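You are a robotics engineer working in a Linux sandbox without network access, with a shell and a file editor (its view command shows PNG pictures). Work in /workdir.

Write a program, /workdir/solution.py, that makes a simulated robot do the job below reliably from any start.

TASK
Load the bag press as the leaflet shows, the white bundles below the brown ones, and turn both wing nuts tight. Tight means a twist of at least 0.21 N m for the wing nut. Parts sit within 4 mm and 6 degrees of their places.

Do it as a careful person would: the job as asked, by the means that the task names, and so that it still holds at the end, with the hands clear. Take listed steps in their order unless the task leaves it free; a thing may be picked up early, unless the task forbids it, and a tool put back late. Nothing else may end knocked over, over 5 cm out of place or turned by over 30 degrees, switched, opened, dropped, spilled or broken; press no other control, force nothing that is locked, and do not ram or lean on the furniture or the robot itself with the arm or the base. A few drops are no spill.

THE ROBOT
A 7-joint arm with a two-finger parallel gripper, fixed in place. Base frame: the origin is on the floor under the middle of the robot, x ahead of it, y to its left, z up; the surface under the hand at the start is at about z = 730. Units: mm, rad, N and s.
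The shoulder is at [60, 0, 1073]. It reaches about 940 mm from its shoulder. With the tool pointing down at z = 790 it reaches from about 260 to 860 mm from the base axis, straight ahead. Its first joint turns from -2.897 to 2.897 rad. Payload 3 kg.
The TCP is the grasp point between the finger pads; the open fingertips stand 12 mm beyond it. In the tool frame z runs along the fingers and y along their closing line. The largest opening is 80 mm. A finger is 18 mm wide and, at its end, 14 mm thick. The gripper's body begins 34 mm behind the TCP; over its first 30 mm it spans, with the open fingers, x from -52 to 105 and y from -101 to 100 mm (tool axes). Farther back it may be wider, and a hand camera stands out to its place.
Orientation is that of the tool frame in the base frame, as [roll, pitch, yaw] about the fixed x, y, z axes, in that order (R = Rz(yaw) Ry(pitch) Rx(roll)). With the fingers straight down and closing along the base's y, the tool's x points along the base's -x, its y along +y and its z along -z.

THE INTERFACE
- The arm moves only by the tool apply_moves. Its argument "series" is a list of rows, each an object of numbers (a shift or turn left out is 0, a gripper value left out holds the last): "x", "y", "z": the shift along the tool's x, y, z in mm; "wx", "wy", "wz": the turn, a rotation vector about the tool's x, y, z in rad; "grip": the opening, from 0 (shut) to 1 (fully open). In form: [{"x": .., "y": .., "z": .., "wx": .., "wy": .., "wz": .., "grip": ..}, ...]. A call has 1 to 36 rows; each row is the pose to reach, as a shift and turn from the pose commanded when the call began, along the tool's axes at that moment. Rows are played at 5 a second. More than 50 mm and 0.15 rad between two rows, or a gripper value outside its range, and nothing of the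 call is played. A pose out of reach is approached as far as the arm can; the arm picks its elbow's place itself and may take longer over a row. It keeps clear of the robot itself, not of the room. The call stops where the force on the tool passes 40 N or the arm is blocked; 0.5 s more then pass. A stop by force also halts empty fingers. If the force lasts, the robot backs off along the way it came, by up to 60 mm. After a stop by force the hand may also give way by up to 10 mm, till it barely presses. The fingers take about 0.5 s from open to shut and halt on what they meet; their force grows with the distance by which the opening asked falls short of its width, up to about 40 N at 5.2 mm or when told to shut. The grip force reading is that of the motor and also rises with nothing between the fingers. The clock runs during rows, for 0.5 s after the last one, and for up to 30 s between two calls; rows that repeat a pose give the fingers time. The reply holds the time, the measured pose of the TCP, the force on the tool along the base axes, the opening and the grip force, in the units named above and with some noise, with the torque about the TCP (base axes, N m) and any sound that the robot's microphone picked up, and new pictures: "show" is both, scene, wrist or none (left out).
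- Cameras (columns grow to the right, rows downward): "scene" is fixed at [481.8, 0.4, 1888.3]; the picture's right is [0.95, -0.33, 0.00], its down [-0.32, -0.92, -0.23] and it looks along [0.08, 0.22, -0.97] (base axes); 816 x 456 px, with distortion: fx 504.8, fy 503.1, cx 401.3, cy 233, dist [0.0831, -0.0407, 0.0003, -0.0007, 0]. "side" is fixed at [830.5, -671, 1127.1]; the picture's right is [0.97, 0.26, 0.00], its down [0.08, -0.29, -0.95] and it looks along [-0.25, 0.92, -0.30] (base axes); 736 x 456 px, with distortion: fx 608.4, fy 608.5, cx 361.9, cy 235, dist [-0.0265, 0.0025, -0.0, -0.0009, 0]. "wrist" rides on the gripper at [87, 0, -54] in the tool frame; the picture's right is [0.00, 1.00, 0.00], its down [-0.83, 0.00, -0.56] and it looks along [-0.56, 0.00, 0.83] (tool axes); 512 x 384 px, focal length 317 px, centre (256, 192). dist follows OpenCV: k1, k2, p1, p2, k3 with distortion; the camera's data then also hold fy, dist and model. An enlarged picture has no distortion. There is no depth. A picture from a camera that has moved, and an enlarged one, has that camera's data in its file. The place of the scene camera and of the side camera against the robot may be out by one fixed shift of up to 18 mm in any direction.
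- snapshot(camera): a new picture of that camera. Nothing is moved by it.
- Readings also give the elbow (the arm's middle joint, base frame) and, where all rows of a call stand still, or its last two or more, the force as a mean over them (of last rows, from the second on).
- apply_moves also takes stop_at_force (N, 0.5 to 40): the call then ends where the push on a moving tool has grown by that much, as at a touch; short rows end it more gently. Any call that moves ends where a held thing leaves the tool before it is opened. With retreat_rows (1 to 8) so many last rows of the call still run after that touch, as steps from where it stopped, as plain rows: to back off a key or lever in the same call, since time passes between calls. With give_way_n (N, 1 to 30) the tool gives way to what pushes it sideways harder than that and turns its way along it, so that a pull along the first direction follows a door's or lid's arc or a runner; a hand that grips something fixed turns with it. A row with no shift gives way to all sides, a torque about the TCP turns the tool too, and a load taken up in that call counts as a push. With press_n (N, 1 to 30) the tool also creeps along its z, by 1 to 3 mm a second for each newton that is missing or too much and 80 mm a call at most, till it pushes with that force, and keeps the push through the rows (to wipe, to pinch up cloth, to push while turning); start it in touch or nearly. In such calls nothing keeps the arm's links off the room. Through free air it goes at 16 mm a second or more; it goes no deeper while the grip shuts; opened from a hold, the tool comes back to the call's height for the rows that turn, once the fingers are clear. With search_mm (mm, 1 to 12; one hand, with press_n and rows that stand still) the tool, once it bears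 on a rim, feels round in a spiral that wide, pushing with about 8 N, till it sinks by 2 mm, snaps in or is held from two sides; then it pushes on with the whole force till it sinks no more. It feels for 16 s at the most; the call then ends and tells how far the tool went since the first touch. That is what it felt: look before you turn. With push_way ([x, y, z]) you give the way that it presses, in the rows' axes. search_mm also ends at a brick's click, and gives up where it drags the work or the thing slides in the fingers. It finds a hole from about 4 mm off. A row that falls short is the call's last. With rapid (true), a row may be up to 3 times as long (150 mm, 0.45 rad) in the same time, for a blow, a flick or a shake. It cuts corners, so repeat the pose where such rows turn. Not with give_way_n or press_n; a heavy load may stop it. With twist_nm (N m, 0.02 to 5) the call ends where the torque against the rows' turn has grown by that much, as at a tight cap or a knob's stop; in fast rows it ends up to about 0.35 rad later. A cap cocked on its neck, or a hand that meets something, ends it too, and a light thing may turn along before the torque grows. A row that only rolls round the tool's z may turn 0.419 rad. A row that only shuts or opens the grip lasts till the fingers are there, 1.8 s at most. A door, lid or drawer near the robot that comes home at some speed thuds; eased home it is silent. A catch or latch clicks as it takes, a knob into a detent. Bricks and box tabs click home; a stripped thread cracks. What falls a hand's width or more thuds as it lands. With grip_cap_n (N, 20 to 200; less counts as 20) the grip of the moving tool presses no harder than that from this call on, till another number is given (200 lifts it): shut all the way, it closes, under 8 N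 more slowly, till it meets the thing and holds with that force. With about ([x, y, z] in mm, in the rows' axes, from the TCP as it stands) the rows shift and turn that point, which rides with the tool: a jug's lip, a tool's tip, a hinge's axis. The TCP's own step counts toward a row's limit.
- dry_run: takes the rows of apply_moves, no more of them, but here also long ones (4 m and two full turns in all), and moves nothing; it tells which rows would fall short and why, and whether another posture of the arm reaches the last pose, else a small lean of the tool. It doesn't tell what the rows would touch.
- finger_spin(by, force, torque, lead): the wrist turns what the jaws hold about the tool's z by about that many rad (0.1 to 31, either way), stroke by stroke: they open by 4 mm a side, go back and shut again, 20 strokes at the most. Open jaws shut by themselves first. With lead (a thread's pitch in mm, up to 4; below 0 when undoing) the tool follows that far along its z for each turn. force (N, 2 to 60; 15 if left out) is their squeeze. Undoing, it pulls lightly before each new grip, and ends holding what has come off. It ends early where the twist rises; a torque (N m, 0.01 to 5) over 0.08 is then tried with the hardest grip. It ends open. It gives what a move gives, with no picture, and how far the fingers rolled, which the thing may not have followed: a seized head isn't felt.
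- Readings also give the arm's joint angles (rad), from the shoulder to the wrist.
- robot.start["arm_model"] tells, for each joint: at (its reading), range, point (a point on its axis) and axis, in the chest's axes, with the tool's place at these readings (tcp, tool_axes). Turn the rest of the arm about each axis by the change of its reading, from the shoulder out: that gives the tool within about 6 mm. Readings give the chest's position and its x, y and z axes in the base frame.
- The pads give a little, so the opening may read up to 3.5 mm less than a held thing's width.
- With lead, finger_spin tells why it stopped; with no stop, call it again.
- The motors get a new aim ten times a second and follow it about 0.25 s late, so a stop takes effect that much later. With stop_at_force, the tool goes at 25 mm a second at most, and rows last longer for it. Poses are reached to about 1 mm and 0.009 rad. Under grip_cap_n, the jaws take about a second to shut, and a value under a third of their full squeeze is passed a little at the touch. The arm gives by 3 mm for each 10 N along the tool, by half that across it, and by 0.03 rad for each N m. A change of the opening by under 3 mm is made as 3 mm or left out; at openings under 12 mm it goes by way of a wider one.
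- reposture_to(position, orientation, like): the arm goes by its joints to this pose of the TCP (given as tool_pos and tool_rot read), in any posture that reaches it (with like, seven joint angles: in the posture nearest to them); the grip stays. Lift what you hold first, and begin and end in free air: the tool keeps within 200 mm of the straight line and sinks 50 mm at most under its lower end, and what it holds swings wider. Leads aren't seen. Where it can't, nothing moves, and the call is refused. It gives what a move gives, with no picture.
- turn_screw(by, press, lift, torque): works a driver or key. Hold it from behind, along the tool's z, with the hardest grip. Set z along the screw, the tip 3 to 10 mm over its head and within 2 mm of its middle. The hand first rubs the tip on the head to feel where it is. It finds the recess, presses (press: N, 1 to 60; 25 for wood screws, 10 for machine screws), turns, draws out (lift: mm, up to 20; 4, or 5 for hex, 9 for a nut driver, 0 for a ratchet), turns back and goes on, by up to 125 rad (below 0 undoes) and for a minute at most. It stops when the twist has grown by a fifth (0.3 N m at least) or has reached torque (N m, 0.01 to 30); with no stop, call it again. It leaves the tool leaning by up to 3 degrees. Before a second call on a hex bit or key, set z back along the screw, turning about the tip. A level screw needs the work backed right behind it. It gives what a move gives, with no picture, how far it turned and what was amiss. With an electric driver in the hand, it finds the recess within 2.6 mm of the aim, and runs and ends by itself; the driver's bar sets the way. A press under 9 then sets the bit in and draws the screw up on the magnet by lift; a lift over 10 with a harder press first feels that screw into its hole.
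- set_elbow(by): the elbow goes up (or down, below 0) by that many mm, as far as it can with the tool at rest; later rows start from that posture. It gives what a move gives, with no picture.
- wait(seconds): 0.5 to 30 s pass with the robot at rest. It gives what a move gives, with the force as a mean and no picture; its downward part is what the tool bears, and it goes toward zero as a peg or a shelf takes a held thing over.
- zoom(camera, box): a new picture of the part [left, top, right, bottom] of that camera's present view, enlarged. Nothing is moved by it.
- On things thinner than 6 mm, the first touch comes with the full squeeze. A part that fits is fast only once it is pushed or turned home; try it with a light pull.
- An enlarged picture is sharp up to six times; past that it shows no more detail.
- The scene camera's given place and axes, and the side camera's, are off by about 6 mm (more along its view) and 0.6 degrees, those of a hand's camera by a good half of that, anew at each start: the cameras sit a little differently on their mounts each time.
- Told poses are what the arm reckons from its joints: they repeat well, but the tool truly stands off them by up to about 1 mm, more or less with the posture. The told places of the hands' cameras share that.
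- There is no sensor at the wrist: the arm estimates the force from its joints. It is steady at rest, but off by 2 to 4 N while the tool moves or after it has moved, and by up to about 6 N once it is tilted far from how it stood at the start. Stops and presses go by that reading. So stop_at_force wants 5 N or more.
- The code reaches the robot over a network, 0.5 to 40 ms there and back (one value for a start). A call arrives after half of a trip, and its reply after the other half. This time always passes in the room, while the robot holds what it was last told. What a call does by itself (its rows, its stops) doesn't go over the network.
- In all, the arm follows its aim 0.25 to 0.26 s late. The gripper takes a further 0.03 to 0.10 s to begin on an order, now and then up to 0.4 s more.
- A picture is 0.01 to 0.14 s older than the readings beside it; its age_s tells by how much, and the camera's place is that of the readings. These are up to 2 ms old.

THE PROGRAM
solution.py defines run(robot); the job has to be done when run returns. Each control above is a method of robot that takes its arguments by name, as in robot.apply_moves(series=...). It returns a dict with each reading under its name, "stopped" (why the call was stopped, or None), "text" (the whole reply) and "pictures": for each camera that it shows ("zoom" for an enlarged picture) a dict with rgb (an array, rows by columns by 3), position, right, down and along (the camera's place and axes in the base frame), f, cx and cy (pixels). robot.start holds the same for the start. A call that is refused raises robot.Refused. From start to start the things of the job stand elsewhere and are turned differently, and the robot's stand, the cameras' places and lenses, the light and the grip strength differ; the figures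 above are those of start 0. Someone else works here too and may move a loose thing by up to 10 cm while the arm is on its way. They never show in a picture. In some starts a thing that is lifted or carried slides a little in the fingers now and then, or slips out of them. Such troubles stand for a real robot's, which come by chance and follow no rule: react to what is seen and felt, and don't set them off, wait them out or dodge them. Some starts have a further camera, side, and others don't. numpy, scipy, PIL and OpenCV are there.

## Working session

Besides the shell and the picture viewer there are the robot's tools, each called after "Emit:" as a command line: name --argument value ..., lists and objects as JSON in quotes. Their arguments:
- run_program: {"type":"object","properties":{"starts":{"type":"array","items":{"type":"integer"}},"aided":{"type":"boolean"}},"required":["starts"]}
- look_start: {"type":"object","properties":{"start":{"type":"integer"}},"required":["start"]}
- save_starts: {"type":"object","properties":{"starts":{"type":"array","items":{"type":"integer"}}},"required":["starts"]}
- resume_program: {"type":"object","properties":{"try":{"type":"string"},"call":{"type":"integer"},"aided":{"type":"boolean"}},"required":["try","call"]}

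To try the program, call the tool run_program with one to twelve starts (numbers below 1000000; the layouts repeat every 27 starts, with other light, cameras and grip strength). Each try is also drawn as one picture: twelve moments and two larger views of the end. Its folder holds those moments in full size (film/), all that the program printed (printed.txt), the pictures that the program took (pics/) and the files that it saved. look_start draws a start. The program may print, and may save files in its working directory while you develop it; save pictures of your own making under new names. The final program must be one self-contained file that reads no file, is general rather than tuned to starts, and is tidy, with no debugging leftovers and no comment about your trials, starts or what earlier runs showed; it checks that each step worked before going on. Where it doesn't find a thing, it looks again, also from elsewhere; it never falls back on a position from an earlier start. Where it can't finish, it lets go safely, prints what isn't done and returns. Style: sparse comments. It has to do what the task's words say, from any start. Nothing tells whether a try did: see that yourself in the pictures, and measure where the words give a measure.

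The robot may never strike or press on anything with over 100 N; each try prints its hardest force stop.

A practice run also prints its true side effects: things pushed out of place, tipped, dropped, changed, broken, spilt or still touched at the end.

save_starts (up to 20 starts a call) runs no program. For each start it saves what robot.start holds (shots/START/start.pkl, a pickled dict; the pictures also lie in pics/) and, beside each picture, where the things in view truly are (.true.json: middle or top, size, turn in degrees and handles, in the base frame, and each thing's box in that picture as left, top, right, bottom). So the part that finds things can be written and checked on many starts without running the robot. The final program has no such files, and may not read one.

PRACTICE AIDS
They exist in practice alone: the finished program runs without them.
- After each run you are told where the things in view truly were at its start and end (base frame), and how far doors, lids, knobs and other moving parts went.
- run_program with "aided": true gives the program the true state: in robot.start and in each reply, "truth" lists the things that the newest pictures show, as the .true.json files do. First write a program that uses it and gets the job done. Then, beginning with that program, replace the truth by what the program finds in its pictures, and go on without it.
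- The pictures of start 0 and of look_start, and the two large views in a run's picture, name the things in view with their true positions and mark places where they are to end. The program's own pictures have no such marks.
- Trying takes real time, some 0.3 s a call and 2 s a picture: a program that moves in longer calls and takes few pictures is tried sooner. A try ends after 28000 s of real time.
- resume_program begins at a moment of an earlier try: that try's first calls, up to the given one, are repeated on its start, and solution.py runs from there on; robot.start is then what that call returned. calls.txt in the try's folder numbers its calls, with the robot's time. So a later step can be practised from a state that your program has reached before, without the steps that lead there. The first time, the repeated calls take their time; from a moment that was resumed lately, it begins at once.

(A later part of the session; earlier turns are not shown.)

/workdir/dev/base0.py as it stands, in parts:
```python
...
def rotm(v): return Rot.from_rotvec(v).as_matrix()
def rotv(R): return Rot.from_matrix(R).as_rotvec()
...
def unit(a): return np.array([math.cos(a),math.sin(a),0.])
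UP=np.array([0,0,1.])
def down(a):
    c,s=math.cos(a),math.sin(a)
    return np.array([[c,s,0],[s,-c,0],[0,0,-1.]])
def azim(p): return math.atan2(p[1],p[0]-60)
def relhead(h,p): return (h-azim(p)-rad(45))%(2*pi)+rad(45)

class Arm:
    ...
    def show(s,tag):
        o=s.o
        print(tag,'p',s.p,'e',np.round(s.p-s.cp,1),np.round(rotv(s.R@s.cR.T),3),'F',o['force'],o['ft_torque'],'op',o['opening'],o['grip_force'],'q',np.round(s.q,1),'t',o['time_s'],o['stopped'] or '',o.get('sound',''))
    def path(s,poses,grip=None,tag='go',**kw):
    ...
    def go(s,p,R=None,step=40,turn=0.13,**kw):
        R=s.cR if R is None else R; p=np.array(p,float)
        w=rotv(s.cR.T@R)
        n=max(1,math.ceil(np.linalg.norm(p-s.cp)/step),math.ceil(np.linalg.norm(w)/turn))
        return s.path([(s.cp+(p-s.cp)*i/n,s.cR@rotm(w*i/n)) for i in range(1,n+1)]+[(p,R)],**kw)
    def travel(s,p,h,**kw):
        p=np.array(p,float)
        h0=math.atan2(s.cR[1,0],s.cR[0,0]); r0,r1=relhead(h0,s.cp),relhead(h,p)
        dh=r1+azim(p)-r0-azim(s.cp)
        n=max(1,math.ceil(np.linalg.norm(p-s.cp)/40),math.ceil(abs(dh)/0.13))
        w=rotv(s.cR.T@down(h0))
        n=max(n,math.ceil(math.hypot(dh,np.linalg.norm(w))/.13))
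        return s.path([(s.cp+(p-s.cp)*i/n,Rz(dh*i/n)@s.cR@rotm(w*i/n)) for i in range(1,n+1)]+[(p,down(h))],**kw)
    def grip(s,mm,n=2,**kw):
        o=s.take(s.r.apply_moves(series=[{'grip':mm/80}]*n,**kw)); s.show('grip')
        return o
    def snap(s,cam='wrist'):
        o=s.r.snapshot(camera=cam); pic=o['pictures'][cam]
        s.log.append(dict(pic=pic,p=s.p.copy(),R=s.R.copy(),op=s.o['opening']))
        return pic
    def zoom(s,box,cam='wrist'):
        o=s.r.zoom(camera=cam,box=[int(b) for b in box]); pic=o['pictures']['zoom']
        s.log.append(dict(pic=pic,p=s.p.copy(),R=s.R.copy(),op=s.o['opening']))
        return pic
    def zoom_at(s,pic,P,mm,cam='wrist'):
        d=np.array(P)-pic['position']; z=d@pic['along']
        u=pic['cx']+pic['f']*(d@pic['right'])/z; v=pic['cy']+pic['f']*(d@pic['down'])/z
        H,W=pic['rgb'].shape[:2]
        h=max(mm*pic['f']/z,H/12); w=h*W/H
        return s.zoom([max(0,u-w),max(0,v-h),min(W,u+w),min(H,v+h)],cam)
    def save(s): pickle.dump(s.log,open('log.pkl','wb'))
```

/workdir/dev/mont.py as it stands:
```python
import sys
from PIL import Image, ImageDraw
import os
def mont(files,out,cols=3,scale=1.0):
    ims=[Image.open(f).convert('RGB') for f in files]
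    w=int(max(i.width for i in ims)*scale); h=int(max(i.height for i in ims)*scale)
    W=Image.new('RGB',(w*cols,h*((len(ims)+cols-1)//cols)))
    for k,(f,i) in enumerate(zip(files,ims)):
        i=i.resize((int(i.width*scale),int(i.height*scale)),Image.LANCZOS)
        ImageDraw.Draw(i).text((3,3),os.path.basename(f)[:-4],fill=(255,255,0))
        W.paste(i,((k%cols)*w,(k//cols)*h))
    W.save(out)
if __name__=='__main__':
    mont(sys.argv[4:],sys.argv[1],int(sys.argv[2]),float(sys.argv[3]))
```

Emit:
run_program --starts '[0]'

```text
start 0: the program ran to its end; ended at 179 s after 128 calls; force stops 0; side effects: none; picture: runs/007_start0/film.png
truly, at the start (base frame, mm): press bed middle [448.0, 343.0, 801.0], turned -42.0 degrees; white bag bundle middle [210.0, 414.0, 738.0], turned -60.0 degrees; press board middle [599.0, 179.0, 735.0], turned 45.0 degrees; white bag bundle middle [403.0, 207.0, 738.0], turned 147.0 degrees; press board middle [676.0, 137.0, 735.0], turned 46.0 degrees; brown bag bundle middle [490.0, 693.0, 738.0], turned 166.0 degrees; press board middle [841.0, 8.0, 735.0], turned -173.0 degrees; brown bag bundle middle [121.0, 546.0, 738.0], turned 57.0 degrees; press beam middle [680.0, 422.0, 741.0], turned -56.0 degrees; washer middle [317.0, 605.0, 748.0], turned -40.0 degrees; washer middle [359.0, 570.0, 748.0], turned -40.0 degrees; wing nut middle [454.0, 500.0, 739.0], turned 19.0 degrees; wing nut middle [375.0, 798.0, 739.0], turned 161.0 degrees; washer rest middle [301.0, 618.0, 738.0], turned -40.0 degrees
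truly, at the end (base frame, mm): press bed middle [448.0, 343.0, 801.0], turned -42.0 degrees; white bag bundle middle [448.0, 343.0, 778.0], turned -42.0 degrees; press board middle [447.0, 344.0, 765.0], turned 138.0 degrees; white bag bundle middle [449.0, 343.0, 752.0], turned 138.0 degrees; press board middle [447.0, 344.0, 791.0], turned 138.0 degrees; brown bag bundle middle [490.0, 693.0, 738.0], turned 166.0 degrees; press board middle [448.0, 342.0, 817.0], turned 138.0 degrees; brown bag bundle middle [449.0, 343.0, 804.0], turned -42.0 degrees; press beam middle [447.0, 342.0, 833.0], turned -42.0 degrees; washer middle [317.0, 605.0, 748.0], turned -40.0 degrees; washer middle [359.0, 570.0, 748.0], turned -40.0 degrees; wing nut middle [454.0, 500.0, 739.0], turned 19.0 degrees; wing nut middle [375.0, 798.0, 739.0], turned 161.0 degrees; washer rest middle [301.0, 618.0, 738.0], turned -40.0 degrees; leaflet middle [798.0, 548.0, 863.0], turned -44.0 degrees
orce on the tool changed by as much as was asked; the commanded pose now lies on the row's line, as far along as the tool got 
grip p [434.7 357.3 831.6] e [ 0.1  0.2 -1.2] [ 0.001  0.001 -0.   ] F [-0.9, 1.2, 1.1] [-0.09, -0.07, 0.11] op 70.0 0.1 q [ 1.3  0.4 -0.5  2.3  0.4  0.5 -1.9] t 159.0  
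go p [433.2 356.3 929.2] e [ 0.1 -0.1 -0.8] [ 0.001  0.001 -0.   ] F [-1.5, 0.2, -1.0] [-0.05, -0.23, 0.06] op 70.0 0.1 q [ 1.3  0.1 -0.6  2.3  0.1  0.7 -1.7] t 160.3  
go p [669.5 437.9 898.8] e [ 0.7 -0.7 -1.2] [ 0.001 -0.001 -0.004] F [-2.3, 0.9, -1.4] [0.07, -0.12, -0.02] op 66.9 0.0 q [ 1.   0.9 -0.5  1.3  0.4  1.1 -1.7] t 162.4  
go p [668.6 438.2 769.3] e [-0.2 -0.4 -0.7] [ 0.     0.001 -0.002] F [-0.4, 1.0, -0.5] [-0.09, 0.07, 0.07] op 66.9 0.1 q [ 0.9  1.1 -0.4  1.2  0.5  0.9 -1.8] t 163.9  
go p [668.9 438.4 742.8] e [ 0.1 -0.2 -0.7] [ 0.002 -0.001 -0.002] F [-2.8, 1.6, 0.7] [-0.14, -0.31, 0.07] op 66.9 0.1 q [ 0.9  1.2 -0.4  1.2  0.5  0.9 -1.8] t 165.7  
grip p [668.9 438.4 742.7] e [ 0.1 -0.2 -0.8] [ 0.    -0.002 -0.002] F [-2.4, 1.6, 2.0] [-0.17, -0.15, 0.06] op 56.0 39.9 q [ 0.9  1.2 -0.4  1.2  0.5  0.9 -1.8] t 167.3  
go p [668.3 438.2 768.5] e [-0.5 -0.4 -1.5] [ 0.     0.001 -0.002] F [-1.8, 1.3, -2.5] [-0.2, -0.3, -0.02] op 56.0 40.3 q [ 0.9  1.1 -0.4  1.2  0.5  0.9 -1.7] t 168.4  
go p [669.  437.8 919.2] e [ 0.2 -0.8 -0.8] [ 0.002 -0.001 -0.002] F [-0.6, 2.1, -2.2] [-0.09, -0.17, 0.08] op 56.0 40.2 q [ 0.9  0.9 -0.5  1.2  0.4  1.1 -1.7] t 169.9  
go p [433.  356.3 919.4] e [-0.1 -0.1 -0.6] [-0.001 -0.002  0.   ] F [-1.6, 1.0, -2.8] [-0.05, -0.07, -0.11] op 56.0 39.8 q [ 1.4  0.2 -0.6  2.3  0.1  0.7 -1.7] t 172.1  
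go p [432.9 355.2 889.3] e [-0.2 -1.2 -0.7] [-0.001 -0.002  0.   ] F [-1.9, 2.0, -2.9] [-0.07, -0.18, 0.08] op 56.0 39.8 q [ 1.3  0.2 -0.6  2.3  0.2  0.6 -1.8] t 173.0  
go p [433.1 356.1 854.8] e [-0.  -0.3 -0.7] [-0.001 -0.002  0.   ] F [-3.2, 1.8, -2.6] [-0.16, -0.27, 0.13] op 56.0 39.5 q [ 1.3  0.3 -0.5  2.3  0.3  0.5 -1.9] t 175.1  
go p [432.8 356.1 842.5] e [-0.3 -0.3 -1. ] [-0.001 -0.002  0.   ] F [-1.3, 0.6, -1.3] [-0.01, -0.12, 0.04] op 56.0 39.9 q [ 1.3  0.4 -0.5  2.3  0.3  0.5 -1.9] t 177.0  
grip p [432.8 356.  842.5] e [-0.3 -0.4 -1. ] [-0.001 -0.002  0.002] F [-0.9, 0.2, 0.6] [-0.01, -0.1, 0.02] op 70.0 0.2 q [ 1.3  0.4 -0.5  2.3  0.3  0.5 -1.9] t 178.1  
go p [433.2 355.6 929.2] e [ 0.1 -0.8 -0.8] [-0.001 -0.002  0.   ] F [-1.4, 0.2, -0.6] [-0.09, -0.1, -0.03] op 70.0 0.1 q [ 1.4  0.1 -0.6  2.3  0.1  0.7 -1.7] t 179.4
```

```bash
cd /workdir; cat $(ls -d runs/* | tail -1)/printed.txt | cut -c1-250 | head -24
```

```text
go p [386.6 217.9 929.9] e [ 0.4  0.  -0.1] [-0.002  0.006  0.002] F [-2.3, 2.8, -1.3] [-0.34, -0.31, 0.02] op 68.0 0.0 q [ 1.4 -0.3 -0.9  2.7 -0.4  0.7 -1.7] t 4.7  
go p [386.3 217.4 769.7] e [ 0.1 -0.5 -0.3] [-0.003  0.004  0.002] F [-1.3, 2.5, 0.9] [-0.2, -0.1, 0.03] op 68.0 0.1 q [ 1.2  0.4 -0.4  2.6  0.8  0.2 -2.6] t 6.4  
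go p [385.9 218.  743.9] e [-0.3  0.1  0.4] [-0.003  0.004  0.002] F [-0.4, 0.5, 0.0] [0.04, -0.03, 0.1] op 68.0 0.0 q [ 1.1  0.5 -0.3  2.6  0.9  0.2 -2.7] t 8.2  
grip p [385.8 218.1 744.1] e [-0.4  0.2  0.6] [-0.002  0.004 -0.   ] F [-0.5, 0.8, 0.1] [0.02, -0.03, 0.09] op 47.9 25.5 q [ 1.1  0.5 -0.3  2.6  0.9  0.2 -2.7] t 9.9  
go p [386.1 218.  770.2] e [-0.1  0.1  0.2] [-0.003  0.004 -0.   ] F [-2.4, 1.5, -2.1] [-0.11, -0.38, -0.14] op 47.9 25.7 q [ 1.2  0.4 -0.4  2.7  0.8  0.2 -2.5] t 11.0  
go p [386.1 217.7 920. ] e [-0.1 -0.2  0. ] [-0.001  0.001 -0.002] F [-1.9, 2.7, -1.4] [-0.21, -0.17, 0.01] op 47.9 25.2 q [ 1.4 -0.3 -0.9  2.7 -0.4  0.6 -1.7] t 12.6  
go p [433.2 356.3 920.1] e [ 0.1 -0.1  0.1] [0.003 0.001 0.002] F [-1.8, 1.1, -0.3] [-0.18, -0.16, 0.07] op 47.9 26.2 q [ 1.6  0.2 -0.8  2.3  0.2  0.7 -1.8] t 14.1  
go p [433.4 355.5 889.6] e [ 0.3 -0.9 -0.4] [0.003 0.001 0.002] F [-1.0, 0.0, -0.9] [0.03, -0.06, 0.14] op 47.9 24.9 q [ 1.5  0.3 -0.8  2.3  0.3  0.6 -1.9] t 15.0  
go p [433.  356.4 761.7] e [-0.1  0.   0.2] [0.003 0.    0.002] F [-1.5, 1.8, -2.3] [-0.16, -0.16, 0.07] op 47.9 25.3 q [ 1.3  0.6 -0.5  2.3  0.7  0.4 -2.1] t 21.0  
go p [432.7 356.6 758.2] e [-0.4  0.2  8.7] [0.002 0.001 0.002] F [-1.3, 1.9, 1.5] [-0.14, -0.07, 0.09] op 47.9 25.1 q [ 1.3  0.6 -0.4  2.3  0.7  0.4 -2.1] t 22.2 stopped in row 4: the force on the tool changed by as much as was asked; the commanded 
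grip p [433.7 356.3 758.1] e [ 1.  -0.3 -0.1] [0. 0. 0.] F [-2.0, 2.8, -0.3] [-0.33, -0.21, 0.1] op 69.7 0.0 q [ 1.3  0.6 -0.4  2.3  0.7  0.4 -2.1] t 23.3  
go p [433.6 356.3 929.6] e [ 0.5 -0.1 -0.4] [0. 0. 0.] F [-1.1, 1.0, -1.9] [-0.05, -0.11, 0.02] op 69.7 0.1 q [ 1.6  0.2 -0.8  2.3  0.2  0.7 -1.8] t 25.1  
go p [612.8 192.5 930.2] e [-0.3 -0.6  0.2] [ 0.001  0.001 -0.002] F [-1.4, 1.5, 0.7] [0.0, -0.13, 0.04] op 69.7 0.1 q [ 1.3  0.5 -1.   2.   0.6  0.9 -0.8] t 28.4  
go p [612.5 191.9 770.5] e [-0.6 -1.2  0.5] [-0.     0.003  0.001] F [-1.2, 1.1, -0.2] [-0.11, -0.17, 0.08] op 69.7 0.0 q [ 1.1  0.8 -0.7  2.   0.9  0.7 -1. ] t 29.9  
go p [613.  192.6 744. ] e [-0.1 -0.5  0.5] [0.001 0.001 0.   ] F [-1.6, 1.0, 0.1] [-0.09, -0.27, 0.09] op 69.7 0.0 q [ 1.   0.9 -0.7  2.   0.9  0.6 -1. ] t 31.6  
grip p [613.8 192.6 744. ] e [ 0.7 -0.5  0.5] [-0. -0.  0.] F [-2.7, 0.6, 2.2] [-0.19, -0.23, 0.07] op 55.4 39.4 q [ 1.   0.9 -0.7  2.   0.9  0.6 -1. ] t 32.7  
go p [613.  192.2 770.5] e [-0.1 -0.9  0.5] [0.001 0.001 0.   ] F [-2.1, 2.3, -1.7] [-0.25, -0.14, -0.1] op 55.4 40.2 q [ 1.1  0.8 -0.7  2.   0.9  0.7 -1. ] t 33.8  
go p [613.1 192.  920.3] e [-0.  -1.1  0.3] [0.001 0.001 0.   ] F [-0.9, 2.3, -1.1] [-0.32, -0.12, -0.11] op 55.4 40.1 q [ 1.3  0.5 -1.   2.   0.6  0.9 -0.8] t 35.4  
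go p [433.7 356.5 919.5] e [ 0.6  0.1 -0.5] [-0.003 -0.001 -0.003] F [-1.0, 1.2, -1.6] [-0.18, -0.09, 0.11] op 55.4 39.9 q [ 1.5  0.2 -0.8  2.3  0.2  0.7 -1.8] t 38.7  
go p [433.4 355.5 889.5] e [ 0.3 -0.9 -0.5] [-0.005 -0.003 -0.003] F [-1.7, 0.6, -2.2] [-0.06, -0.24, 0.04] op 55.4 40.2 q [ 1.5  0.3 -0.8  2.3  0.3  0.6 -1.9] t 39.6  
go p [433.3 356.4 777.2] e [ 0.2  0.  -0.3] [-0.005 -0.003 -0.003] F [-2.6, 3.2, 0.1] [-0.23, -0.25, 0.0] op 55.4 40.0 q [ 1.3  0.6 -0.5  2.3  0.6  0.4 -2.1] t 44.9  
go p [433.4 356.5 773.6] e [0.3 0.1 8.1] [-0.003 -0.004 -0.003] F [-1.6, 0.5, 2.1] [0.06, -0.22, -0.06] op 55.4 39.6 q [ 1.3  0.6 -0.5  2.3  0.6  0.4 -2.1] t 46.4 stopped in row 5: the force on the tool changed by as much as was asked; the commanded 
grip p [433.4 356.5 773.5] e [ 0.   0.  -0.1] [0. 0. 0.] F [-1.5, 0.9, 1.0] [-0.01, -0.13, -0.06] op 70.3 0.0 q [ 1.3  0.6 -0.5  2.3  0.6  0.4 -2.1] t 47.5  
go p [433.2 355.2 929.6] e [ 0.1 -1.2 -0.4] [0. 0. 0.] F [-2.0, 0.6, -0.7] [-0.11, -0.2, 0.03] op 70.3 0.0 q [ 1.6  0.2 -0.8  2.3  0.2  0.7 -1.8] t 49.0  
```

```bash
cd /workdir; R=runs/007_start0; sed -n '73,80p' $R/printed.txt | cut -c1-400; grep "^grip" $R/printed.txt | sed 's/.*op/op/' | cut -c1-16 | tr '\n' ' '; ls $R/pics/*.png | tr '\n' ' ' | sed 's#runs/007_start0/pics/##g'; F=($(ls $R/pics/*.png | grep -v /000_)); python3 dev/mont.py tmp/a.png 3 0.75 ${F[0]} ${F[1]} ${F[3]} ${F[4]} ${F[5]} ${F[7]} ${F[28]} ${F[29]} ${F[31]}
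```

```text
go p [454.9 672.4 899.6] e [-0.5  0.4 -0.4] [ 0.001 -0.003  0.003] F [-0.8, 1.6, -0.4] [-0.26, -0.21, 0.03] op 67.5 0.0 q [ 1.3  1.  -0.4  1.   0.4  1.2 -2. ] t 142.0  
go p [467.2 691.9 791. ] e [-3.4 -5.9 21. ] [0.    0.003 0.003] F [-1.3, 1.1, 1.6] [-0.19, -0.15, 0.02] op 67.5 0.0 q [ 1.1  1.5 -0.3  0.4  0.3  1.3 -1.9] t 143.6  
go p [467.2 692.3 783.1] e [-3.4 -5.5 39.6] [ 0.004 -0.002 -0.005] F [-1.1, 1.0, -0.1] [-0.09, -0.05, -0.04] op 67.5 0.0 q [ 1.1  1.4 -0.3  0.5  0.3  1.2 -1.9] t 144.4  
grip p [467.3 692.2 783.1] e [ 0.1 -0.1  0. ] [-0.    -0.002 -0.   ] F [-1.1, 1.0, 0.2] [-0.09, -0.05, -0.05] op 0.0 16.7 q [ 1.1  1.4 -0.3  0.5  0.3  1.2 -1.9] t 147.3  
go p [467.4 692.  781.7] e [-3.2 -5.8 11.7] [ 0.001 -0.002 -0.   ] F [-1.6, 1.3, 0.2] [-0.13, -0.11, 0.03] op 0.0 17.1 q [ 1.1  1.4 -0.3  0.5  0.3  1.2 -1.9] t 148.0  
go p [455.1 672.5 920.3] e [-0.3  0.5  0.3] [ 0.    -0.    -0.002] F [-0.1, 1.2, 1.2] [-0.23, -0.04, 0.07] op 0.0 16.9 q [ 1.2  1.  -0.3  1.   0.3  1.2 -2. ] t 149.7  
go p [433.4 356.3 920. ] e [ 0.3 -0.1  0. ] [-0.005 -0.003  0.007] F [-1.3, 0.5, 0.7] [-0.09, -0.23, 0.04] op 0.0 17.2 q [ 1.3  0.2 -0.6  2.3  0.1  0.7 -1.7] t 152.0  
go p [434.4 355.9 890.4] e [ 1.3 -0.5  0.4] [-0.002 -0.003  0.007] F [-0.6, 0.7, -0.1] [0.04, -0.06, 0.13] op 0.0 16.9 q [ 1.4  0.2 -0.6  2.3  0.2  0.6 -1.8] t 152.9  
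op 47.9 25.5 q [ op 69.7 0.0 q [  op 55.4 39.4 q [ op 70.3 0.0 q [  op 47.9 25.7 q [ op 69.7 0.0 q [  op 55.4 40.0 q [ op 70.3 0.1 q [  op 47.9 25.8 q [ op 69.7 0.2 q [  op 55.4 40.2 q [ op 70.3 0.1 q [  op 0.0 16.7 q [  op 70.0 0.1 q [  op 56.0 39.9 q [ op 70.0 0.2 q [  000_scene.png 000_side.png 000_wrist.png 007_wrist.png 012_wrist.png 013_zoom.png 018_zoom.png 027_wrist.png 032_wrist.png 033_zoom.png 038_zoom.png 047_wrist.png 051_wrist.png 052_zoom.png 057_zoom.png 066_wrist.png 071_wrist.png 072_zoom.png 077_zoom.png 086_wrist.png 091_wrist.png 092_zoom.png 097_zoom.png 105_wrist.png 110_wrist.png 111_zoom.png 116_zoom.png 124_wrist.png 129_wrist.png 130_zoom.png 134_zoom.png 142_wrist.png 147_wrist.png 148_zoom.png 152_zoom.png 
```

View /workdir/tmp/a.png

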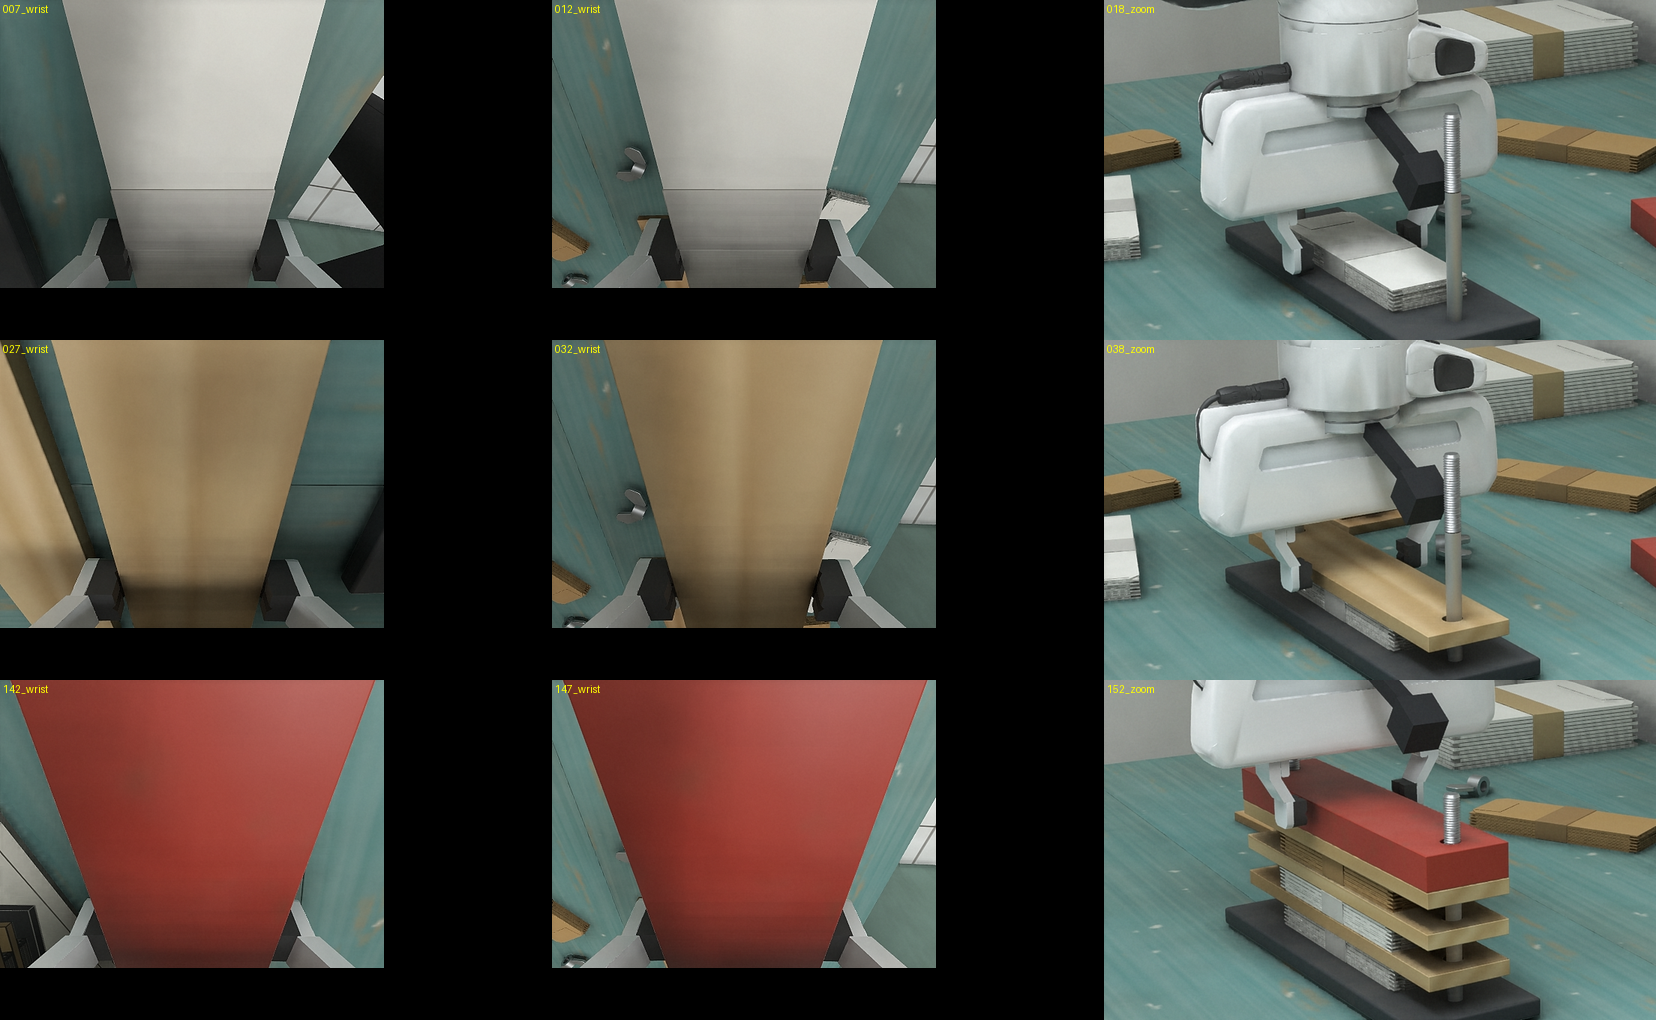

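```bash
cd /workdir; grep -n "13[5-9]\.[0-9] s\|14[0-2]\.[0-9] s" runs/007_start0/calls.txt | cut -c1-100; cat > dev/e5.py <<'EOF'
def run(robot):
    a=Arm(robot); S=a.snap('side')
    C=np.array([448,343,0.]); H=rad(-42)
    z=744+78; OFF=20
    c=np.array([490,693,0.]); az=azim(c)
    a.travel(c-60*unit(az)+900*UP,az,grip=0)
    R=down(az)@rotm([0,rad(25),0])
    a.go(c+800*UP,R); a.go(c+768*UP)
    a.go(c+752*UP,step=2,stop_at_force=6); a.snap()
    p=a.cp.copy()
    a.go(p-1.5*UP); 
    a.go(a.cp-50*unit(az),step=5); a.snap(); a.zoom_at(S,c+760*UP,110,'side')
    a.go(a.cp+60*UP)
    a.go(c-60*unit(az)+900*UP,down(az)); a.snap()
    a.save()
EOF
cat dev/base0.py dev/e5.py > solution.py
```

```text
92:92 135.5 s apply_moves
93:93 137.1 s apply_moves
94:94 138.2 s apply_moves
95:95 138.2 s zoom
96:96 139.5 s apply_moves
97:97 142.0 s apply_moves
```

Emit:
resume_program --try "007_start0" --call 96

```text
start 0: the program ran to its end; ended at 153 s after 13 calls; force stops 0; side effects: none; picture: runs/008_start0/film.png
truly, at the start (base frame, mm): press bed middle [448.0, 343.0, 801.0], turned -42.0 degrees; white bag bundle middle [210.0, 414.0, 738.0], turned -60.0 degrees; press board middle [599.0, 179.0, 735.0], turned 45.0 degrees; white bag bundle middle [403.0, 207.0, 738.0], turned 147.0 degrees; press board middle [676.0, 137.0, 735.0], turned 46.0 degrees; brown bag bundle middle [490.0, 693.0, 738.0], turned 166.0 degrees; press board middle [841.0, 8.0, 735.0], turned -173.0 degrees; brown bag bundle middle [121.0, 546.0, 738.0], turned 57.0 degrees; press beam middle [680.0, 422.0, 741.0], turned -56.0 degrees; washer middle [317.0, 605.0, 748.0], turned -40.0 degrees; washer middle [359.0, 570.0, 748.0], turned -40.0 degrees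; wing nut middle [454.0, 500.0, 739.0], turned 19.0 degrees; wing nut middle [375.0, 798.0, 739.0], turned 161.0 degrees; washer rest middle [301.0, 618.0, 738.0], turned -40.0 degrees
truly, at the end (base frame, mm): press bed middle [448.0, 343.0, 801.0], turned -42.0 degrees; white bag bundle middle [448.0, 343.0, 778.0], turned -42.0 degrees; press board middle [447.0, 344.0, 765.0], turned 138.0 degrees; white bag bundle middle [449.0, 343.0, 752.0], turned 138.0 degrees; press board middle [447.0, 344.0, 791.0], turned 138.0 degrees; brown bag bundle middle [467.0, 654.0, 738.0], turned 167.0 degrees; press board middle [448.0, 342.0, 817.0], turned 138.0 degrees; brown bag bundle middle [449.0, 342.0, 804.0], turned -42.0 degrees; press beam middle [680.0, 422.0, 741.0], turned -56.0 degrees; washer middle [317.0, 605.0, 748.0], turned -40.0 degrees; washer middle [359.0, 570.0, 748.0], turned -40.0 degrees; wing nut middle [454.0, 500.0, 739.0], turned 19.0 degrees; wing nut middle [375.0, 798.0, 739.0], turned 161.0 degrees; washer rest middle [301.0, 618.0, 738.0], turned -40.0 degrees; leaflet middle [798.0, 548.0, 863.0], turned -44.0 degrees; banded white bag stack middle [354.0, 1004.0, 753.0], turned 45.0 degrees
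go p [457.3 642.1 899.8] e [-1.1  0.1 -0.2] [0.    0.004 0.001] F [-0.6, 1.5, 0.8] [-0.1, -0.06, 0.04] op 0.0 31.5 q [ 1.2  0.9 -0.3  1.2  0.2  1.1 -3.3] t 143.0  
go p [489.  692.9 800.7] e [-1.  -0.1  0.7] [0.003 0.005 0.005] F [-1.9, 1.4, 0.5] [-0.13, -0.15, -0.19] op 0.0 30.6 q [ 1.2  1.1 -0.2  1.3  0.4  0.4 -3.4] t 144.5  
go p [488.4 693.6 768.1] e [-1.6  0.6  0.1] [0.003 0.004 0.005] F [-1.9, 0.3, 0.3] [-0.05, -0.17, -0.08] op 0.0 30.9 q [ 1.1  1.1 -0.2  1.2  0.3  0.4 -3.3] t 145.4  
go p [488.4 693.8 761.4] e [-1.6  0.8  9.4] [0.003 0.004 0.005] F [-3.9, -0.2, 1.8] [0.0, -0.44, -0.04] op 0.0 30.7 q [ 1.1  1.2 -0.2  1.2  0.3  0.4 -3.3] t 147.2 stopped in row 6: the force on the tool changed by as much as was asked; the commanded pose now lies on the row's line, as far along as the tool got 
go p [488.4 693.9 760.9] e [0.  0.1 1. ] [ 0.001 -0.001  0.   ] F [-3.9, -0.4, 3.3] [-0.06, -0.42, -0.02] op 0.0 31.1 q [ 1.1  1.2 -0.2  1.2  0.3  0.4 -3.3] t 148.1  
go p [462.3 650.9 760.8] e [ 0.3 -0.4  0.9] [ 0.001 -0.001  0.   ] F [-1.8, 0.7, 5.4] [-0.14, -0.06, -0.14] op 0.0 30.8 q [ 1.1  1.  -0.1  1.5  0.3  0.2 -3.4] t 150.8  
go p [461.9 651.1 819.4] e [-0.1 -0.2 -0.5] [ 0.     0.002 -0.   ] F [-0.5, -0.2, 1.9] [-0.05, -0.19, 0.04] op 0.0 31.1 q [ 1.1  0.9 -0.1  1.6  0.3  0.3 -3.3] t 152.0  
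go p [457.6 642.2 900. ] e [-0.8  0.2  0. ] [-0.005 -0.001  0.001] F [-2.2, 1.2, 0.9] [-0.07, -0.16, -0.02] op 0.0 31.2 q [ 1.2  0.9 -0.2  1.2  0.2  1.1 -3.2] t 153.5
```

```bash
cd /workdir; sed -i "s/o\['stopped'\] or '',o.get/(o['stopped'] or '')[:40],o.get/" dev/base0.py; cat > dev/e6.py <<'EOF'
def run(robot):
    a=Arm(robot); S=a.snap('side')
    C=np.array([448,343,0.]); H=rad(-42)
    z=744+78; OFF=20
    for c,yaw,th in [((467,654),167-180,16),((680,422),-56,22)]:
        c=np.array([*c,0.]); h=rad(yaw)
        p=c-OFF*unit(h)
        a.travel(p+900*UP,h,grip=68)
        a.go(p+770*UP); a.go(p+743.5*UP,stop_at_force=8)
        a.grip(0,grip_cap_n=30 if th==16 else 200)
        a.go(p+920*UP)
        p=C-OFF*unit(H)
        a.travel(p+920*UP,H)
        a.go(p+890*UP)
        o=a.go(p+(z+13.5+6)*UP,step=5,stop_at_force=8)
        a.go(p+(z+13.5-6)*UP,step=2,stop_at_force=6)
        a.grip(70)
        a.go(p+930*UP)
        z+=th
    for c,sg in (((359,570),-1),((317,605),1)):
        c=np.array([*c,0.]); h=rad(-40-90)
        a.travel(c+900*UP,h,grip=40)
        a.go(c+775*UP); a.go(c+756*UP,stop_at_force=8)
        a.grip(0,grip_cap_n=200)
        a.go(c+920*UP); a.zoom([170,256,342,384])
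        p=C+sg*108*unit(H)
        a.travel(p+920*UP,H-pi/2); a.go(p+888*UP);  a.zoom([170,256,342,384])
        a.go(p+868*UP,step=2,stop_at_force=6); a.zoom([170,256,342,384])
        a.grip(40); a.go(p+920*UP)
    a.zoom_at(S,C+850*UP,70,'side')
    c=np.array([454,500,739.]); u=unit(rad(19))
    a.travel(c+160*UP,rad(19+180),grip=64)
    a.save()
EOF
cat dev/base0.py dev/e6.py > solution.py; tail -2 runs/008_start0/calls.txt
```

```text
108 153.5 s apply_moves
109 153.5 s snapshot
```

Emit:
resume_program --try "008_start0" --call 108

```text
start 0: the program ran to its end; ended at 223 s after 51 calls; force stops 0; side effects: none; picture: runs/009_start0/film.png
truly, at the start (base frame, mm): press bed middle [448.0, 343.0, 801.0], turned -42.0 degrees; white bag bundle middle [210.0, 414.0, 738.0], turned -60.0 degrees; press board middle [599.0, 179.0, 735.0], turned 45.0 degrees; white bag bundle middle [403.0, 207.0, 738.0], turned 147.0 degrees; press board middle [676.0, 137.0, 735.0], turned 46.0 degrees; brown bag bundle middle [490.0, 693.0, 738.0], turned 166.0 degrees; press board middle [841.0, 8.0, 735.0], turned -173.0 degrees; brown bag bundle middle [121.0, 546.0, 738.0], turned 57.0 degrees; press beam middle [680.0, 422.0, 741.0], turned -56.0 degrees; washer middle [317.0, 605.0, 748.0], turned -40.0 degrees; washer middle [359.0, 570.0, 748.0], turned -40.0 degrees; wing nut middle [454.0, 500.0, 739.0], turned 19.0 degrees; wing nut middle [375.0, 798.0, 739.0], turned 161.0 degrees; washer rest middle [301.0, 618.0, 738.0], turned -40.0 degrees
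truly, at the end (base frame, mm): press bed middle [448.0, 343.0, 801.0], turned -42.0 degrees; white bag bundle middle [448.0, 343.0, 778.0], turned -42.0 degrees; press board middle [447.0, 344.0, 765.0], turned 138.0 degrees; white bag bundle middle [449.0, 343.0, 752.0], turned 138.0 degrees; press board middle [447.0, 344.0, 791.0], turned 138.0 degrees; brown bag bundle middle [448.0, 344.0, 830.0], turned 138.0 degrees; press board middle [448.0, 342.0, 817.0], turned 138.0 degrees; brown bag bundle middle [449.0, 342.0, 804.0], turned -42.0 degrees; press beam middle [448.0, 343.0, 849.0], turned -42.0 degrees; washer middle [528.0, 271.0, 862.0], turned -41.0 degrees; washer middle [366.0, 415.0, 862.0], turned -41.0 degrees; wing nut middle [454.0, 500.0, 739.0], turned 19.0 degrees; wing nut middle [375.0, 798.0, 739.0], turned 161.0 degrees; washer rest middle [301.0, 618.0, 738.0], turned -40.0 degrees; leaflet middle [798.0, 548.0, 863.0], turned -44.0 degrees
.0] [0.0, -0.16, 0.17] op 28.8 40.6 q [ 1.8  0.3 -0.9  2.3  0.4  0.7 -0.2] t 201.7  
go p [367.5 414.9 881.2] e [-0.2 -0.4 13.2] [-0.     0.003  0.004] F [-1.4, 0.7, -0.3] [-0.14, -0.13, 0.11] op 28.8 40.2 q [ 1.8  0.3 -0.9  2.3  0.5  0.6 -0.2] t 203.4 stopped in row 6: the force on the tool  
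grip p [367.6 415.7 881.4] e [0.1 0.8 0.2] [ 0.001 -0.001 -0.   ] F [-1.3, 1.6, 0.0] [-0.27, -0.14, 0.15] op 39.8 0.1 q [ 1.8  0.3 -0.9  2.3  0.5  0.6 -0.2] t 204.5  
go p [368.6 415.2 919.8] e [ 0.9 -0.1 -0.2] [ 0.001 -0.001 -0.   ] F [0.0, 0.4, -0.3] [-0.06, -0.01, -0.08] op 39.8 0.0 q [ 1.9  0.2 -1.   2.3  0.3  0.7 -0.1] t 205.4  
go p [318.2 605.9 900.1] e [1.2 0.9 0.1] [ 0.005 -0.001 -0.002] F [-1.5, 1.3, -0.7] [-0.14, -0.04, 0.12] op 39.8 0.1 q [ 1.8  0.7 -0.7  1.8  0.5  0.9 -0. ] t 207.1  
go p [318.3 605.6 774.8] e [ 1.3  0.6 -0.2] [ 0.005 -0.001 -0.002] F [-1.6, 1.3, -0.8] [-0.12, -0.15, 0.02] op 39.8 0.0 q [ 1.7  0.9 -0.6  1.7  0.7  0.7 -0.1] t 208.6  
go p [317.9 605.1 756.5] e [0.9 0.1 0.5] [ 0.005 -0.001 -0.002] F [-1.9, 1.7, -0.8] [-0.16, -0.26, 0.06] op 39.8 0.1 q [ 1.7  0.9 -0.5  1.7  0.7  0.7 -0.1] t 210.1  
grip p [317.9 605.1 756.7] e [0.9 0.1 0.7] [ 0.005 -0.001 -0.002] F [-1.8, 1.6, -0.4] [-0.15, -0.25, 0.07] op 28.6 40.1 q [ 1.7  0.9 -0.5  1.7  0.7  0.7 -0.1] t 211.2  
go p [317.7 605.5 920.4] e [0.7 0.5 0.4] [ 0.005 -0.001 -0.002] F [-1.5, 1.7, -0.7] [-0.12, -0.17, 0.08] op 28.6 39.5 q [ 1.8  0.6 -0.7  1.8  0.5  0.9 -0. ] t 212.9  
go p [528.3 270.1 920. ] e [ 0.  -0.6  0. ] [ 0.002 -0.004 -0.002] F [-1.8, 2.2, -0.6] [-0.16, -0.2, 0.03] op 28.6 40.6 q [ 1.5  0.3 -1.   2.2  0.4  0.8 -0.6] t 215.6  
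go p [528.5 270.4 888.2] e [ 0.2 -0.3  0.2] [ 0.003 -0.005 -0.002] F [-2.0, 0.4, -1.8] [0.04, -0.26, 0.05] op 28.6 40.2 q [ 1.4  0.4 -0.9  2.2  0.5  0.7 -0.7] t 216.5  
go p [528.7 270.9 880.2] e [ 0.4  0.2 12.2] [ 0.003 -0.005 -0.002] F [-0.5, 2.9, -1.5] [-0.18, -0.26, 0.1] op 28.6 39.7 q [ 1.4  0.4 -0.9  2.2  0.5  0.7 -0.7] t 218.3 stopped in row 6: the force on the tool  
grip p [528.2 270.1 880.2] e [-0.5 -0.8  0. ] [0. 0. 0.] F [-2.9, 2.2, -1.2] [-0.16, -0.31, 0.04] op 39.5 0.0 q [ 1.4  0.4 -0.9  2.2  0.5  0.7 -0.7] t 219.4  
go p [527.5 270.5 920.7] e [-0.8 -0.2  0.7] [0. 0. 0.] F [-1.7, -0.2, -0.3] [-0.1, -0.27, 0.02] op 39.5 0.0 q [ 1.5  0.3 -1.   2.2  0.4  0.7 -0.6] t 220.3  
go p [453.5 500.  898.7] e [-0.5  0.  -0.3] [-0.001  0.007 -0.   ] F [-0.1, 0.6, -1.2] [-0.03, -0.11, 0.06] op 63.6 0.1 q [ 1.6  0.7 -0.8  1.8  0.6  0.9  0.2] t 222.6
```

```bash
cd /workdir; R=$(ls -d runs/* | tail -1); tail -1 $R/calls.txt; python3 dev/mont.py tmp/a.png 4 0.75 $(ls $R/pics/*zoom.png | tail -7)
```

```text
159 222.6 s apply_moves
```

View /workdir/tmp/a.png

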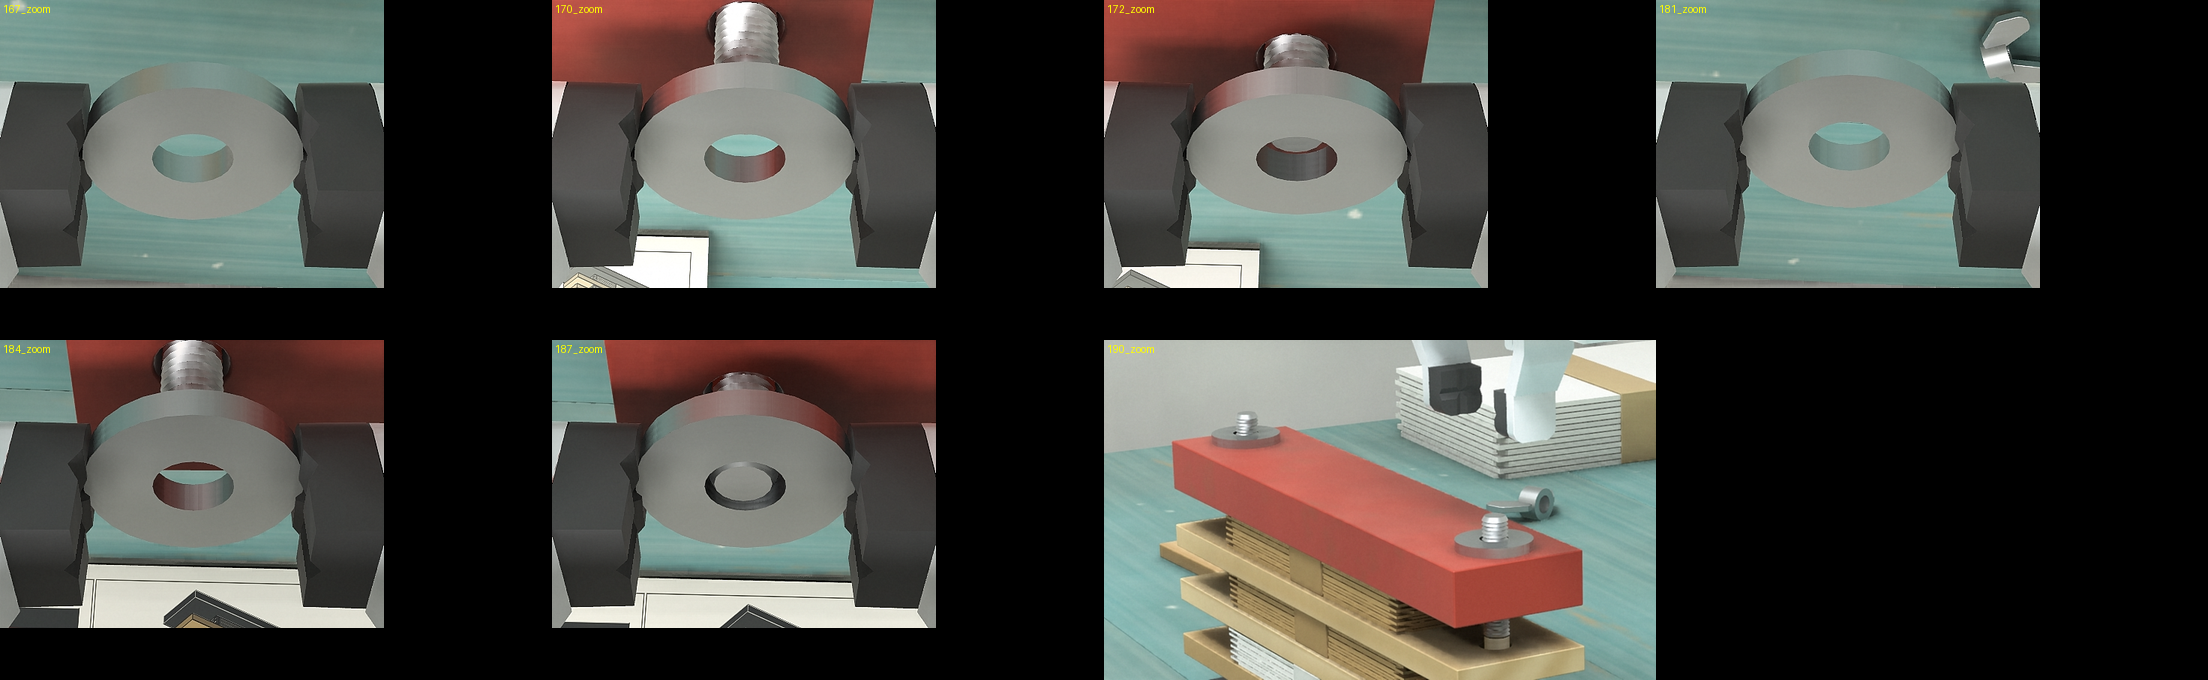

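```bash
cd /workdir; cat >> dev/base0.py <<'EOF'
    def dry(s,poses):
        rows=[dict(zip(('x','y','z','wx','wy','wz'),map(float,np.r_[s.cR.T@(p-s.cp),rotv(s.cR.T@R)]))) for p,R in poses]
        return s.r.dry_run(series=rows)['text']
EOF
cat > dev/e7.py <<'EOF'
def run(robot):
    a=Arm(robot); S=a.snap('side')
    C=np.array([448,343,0.]); H=rad(-42)
    c=np.array([454,500,739.]); u=unit(rad(19)); h=rad(199)
    al=rad(35)
    R=down(h)@rotm([0,al,0])
    low=12*math.cos(al)+9*math.sin(al)
    p=c+6.5*u; p[2]=730+1.5+low
    print(a.dry([(p+60*UP,R),(p,R)]))
    a.go(p+60*UP,R); a.go(p+10*UP); a.go(p,stop_at_force=8); a.snap()
    a.grip(0,grip_cap_n=200); a.zoom([128,192,384,384]); a.zoom_at(S,p,50,'side')
    a.go(p+40*UP,step=10); a.go(C+950*UP,down(h)); a.zoom([128,192,384,384])
    for hd in range(0,360,30):
        R2=down(H+rad(hd))@rotm([0,al-pi/2,0])
        r0=relhead(h,C); r1=relhead(H+rad(hd),C)
        print(hd,round(math.degrees(r1)),a.dry([(C+950*UP,down(h+(r1-r0)/2)),(C+950*UP,down(h+r1-r0)),(C+930*UP,R2),(C+878*UP,R2)])[:150])
    a.save()
EOF
cat dev/base0.py dev/e7.py > solution.py
```

```text
(no output)
```

Emit:
resume_program --try "009_start0" --call 159

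```text
start 0: the program ran to its end; ended at 231 s after 24 calls; force stops 0; side effects: bp nut0 is still touched; picture: runs/010_start0/film.png
truly, at the start (base frame, mm): press bed middle [448.0, 343.0, 801.0], turned -42.0 degrees; white bag bundle middle [210.0, 414.0, 738.0], turned -60.0 degrees; press board middle [599.0, 179.0, 735.0], turned 45.0 degrees; white bag bundle middle [403.0, 207.0, 738.0], turned 147.0 degrees; press board middle [676.0, 137.0, 735.0], turned 46.0 degrees; brown bag bundle middle [490.0, 693.0, 738.0], turned 166.0 degrees; press board middle [841.0, 8.0, 735.0], turned -173.0 degrees; brown bag bundle middle [121.0, 546.0, 738.0], turned 57.0 degrees; press beam middle [680.0, 422.0, 741.0], turned -56.0 degrees; washer middle [317.0, 605.0, 748.0], turned -40.0 degrees; washer middle [359.0, 570.0, 748.0], turned -40.0 degrees; wing nut middle [454.0, 500.0, 739.0], turned 19.0 degrees; wing nut middle [375.0, 798.0, 739.0], turned 161.0 degrees; washer rest middle [301.0, 618.0, 738.0], turned -40.0 degrees
truly, at the end (base frame, mm): press bed middle [448.0, 343.0, 801.0], turned -42.0 degrees; white bag bundle middle [448.0, 343.0, 778.0], turned -42.0 degrees; press board middle [447.0, 344.0, 765.0], turned 138.0 degrees; white bag bundle middle [449.0, 343.0, 752.0], turned 138.0 degrees; press board middle [447.0, 344.0, 791.0], turned 138.0 degrees; brown bag bundle middle [448.0, 344.0, 830.0], turned 138.0 degrees; press board middle [448.0, 342.0, 817.0], turned 138.0 degrees; brown bag bundle middle [449.0, 342.0, 804.0], turned -42.0 degrees; press beam middle [448.0, 343.0, 849.0], turned -42.0 degrees; washer middle [528.0, 271.0, 862.0], turned -41.0 degrees; washer middle [366.0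, 415.0, 862.0], turned -41.0 degrees; wing nut middle [446.0, 342.0, 940.0], turned -162.0 degrees; wing nut middle [375.0, 798.0, 739.0], turned 161.0 degrees; washer rest middle [301.0, 618.0, 738.0], turned -40.0 degrees; leaflet middle [798.0, 548.0, 863.0], turned -44.0 degrees
every row is in reach
go p [461.4 501.2 806.8] e [ 1.3 -0.9  0.3] [-0.002 -0.005 -0.003] F [-3.5, 1.8, 0.7] [-0.21, -0.23, 0.24] op 63.6 0.1 q [ 1.2  1.1 -0.5  1.2  0.7  1.6  0.2] t 224.3  
go p [461.4 501.3 756.7] e [ 1.3 -0.8  0.2] [-0.001 -0.002 -0.004] F [-1.1, 0.9, -0.2] [-0.18, 0.08, 0.19] op 63.6 0.1 q [ 1.1  1.2 -0.5  1.1  0.7  1.6  0.2] t 225.4  
go p [461.2 501.6 746.8] e [ 1.1 -0.5  0.3] [-0.    -0.003 -0.004] F [-2.5, 0.1, -1.0] [-0.19, 0.04, 0.27] op 63.6 0.0 q [ 1.1  1.2 -0.5  1.1  0.7  1.6  0.2] t 226.5  
grip p [461.1 501.7 746.7] e [ 1.  -0.4  0.2] [-0.    -0.003 -0.004] F [-2.6, 0.1, -1.0] [-0.19, 0.04, 0.27] op 49.0 39.3 q [ 1.1  1.2 -0.5  1.1  0.7  1.6  0.2] t 227.7  
go p [461.  501.4 787.3] e [ 0.9 -0.7  0.8] [-0.002 -0.004 -0.003] F [-1.3, 2.4, -2.4] [-0.34, 0.07, 0.18] op 49.0 40.2 q [ 1.1  1.1 -0.5  1.2  0.7  1.6  0.2] t 229.2  
go p [448.  342.5 950.1] e [ 0.  -0.5  0.1] [-0.002 -0.001 -0.003] F [-0.5, 2.4, -0.8] [-0.32, -0.08, 0.01] op 49.0 39.8 q [ 1.9  0.2 -1.2  2.3  0.3  0.8  0.2] t 231.1  
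0 277 every row is in reach
30 307 every row is in reach
60 337 every row is in reach
90 367 would fall short: row 2, 3, 4 (row 2: joint 2, 7 at its end (1 is at the shoulder); short by 2.0 mm and 0.105 rad; another posture of the arm reaches 
120 397 every row is in reach
150 67 every row is in reach
180 97 every row is in reach
210 127 every row is in reach
240 157 would fall short: row 4 (row 4: joint 6 at its end (1 is at the shoulder); short by 51.0 mm and 0.0 rad; another posture of the arm reaches the last p
270 187 every row is in reach
300 217 every row is in reach
330 247 every row is in reach
```

```bash
cd /workdir; R=$(ls -d runs/* | tail -1); head -9 $R/printed.txt | cut -c1-200; tail -14 $R/calls.txt | head -2; python3 dev/mont.py tmp/a.png 4 0.75 $(ls $R/pics/*.png | tail -4)
```

```text
every row is in reach
go p [461.4 501.2 806.8] e [ 1.3 -0.9  0.3] [-0.002 -0.005 -0.003] F [-3.5, 1.8, 0.7] [-0.21, -0.23, 0.24] op 63.6 0.1 q [ 1.2  1.1 -0.5  1.2  0.7  1.6  0.2] t 224.3  
go p [461.4 501.3 756.7] e [ 1.3 -0.8  0.2] [-0.001 -0.002 -0.004] F [-1.1, 0.9, -0.2] [-0.18, 0.08, 0.19] op 63.6 0.1 q [ 1.1  1.2 -0.5  1.1  0.7  1.6  0.2] t 225.4  
go p [461.2 501.6 746.8] e [ 1.1 -0.5  0.3] [-0.    -0.003 -0.004] F [-2.5, 0.1, -1.0] [-0.19, 0.04, 0.27] op 63.6 0.0 q [ 1.1  1.2 -0.5  1.1  0.7  1.6  0.2] t 226.5  
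grip p [461.1 501.7 746.7] e [ 1.  -0.4  0.2] [-0.    -0.003 -0.004] F [-2.6, 0.1, -1.0] [-0.19, 0.04, 0.27] op 49.0 39.3 q [ 1.1  1.2 -0.5  1.1  0.7  1.6  0.2] t 227.7  
go p [461.  501.4 787.3] e [ 0.9 -0.7  0.8] [-0.002 -0.004 -0.003] F [-1.3, 2.4, -2.4] [-0.34, 0.07, 0.18] op 49.0 40.2 q [ 1.1  1.1 -0.5  1.2  0.7  1.6  0.2] t 229.2  
go p [448.  342.5 950.1] e [ 0.  -0.5  0.1] [-0.002 -0.001 -0.003] F [-0.5, 2.4, -0.8] [-0.32, -0.08, 0.01] op 49.0 39.8 q [ 1.9  0.2 -1.2  2.3  0.3  0.8  0.2] t 231.1  
0 277 every row is in reach
30 307 every row is in reach
170 231.1 s apply_moves
171 231.1 s zoom
```

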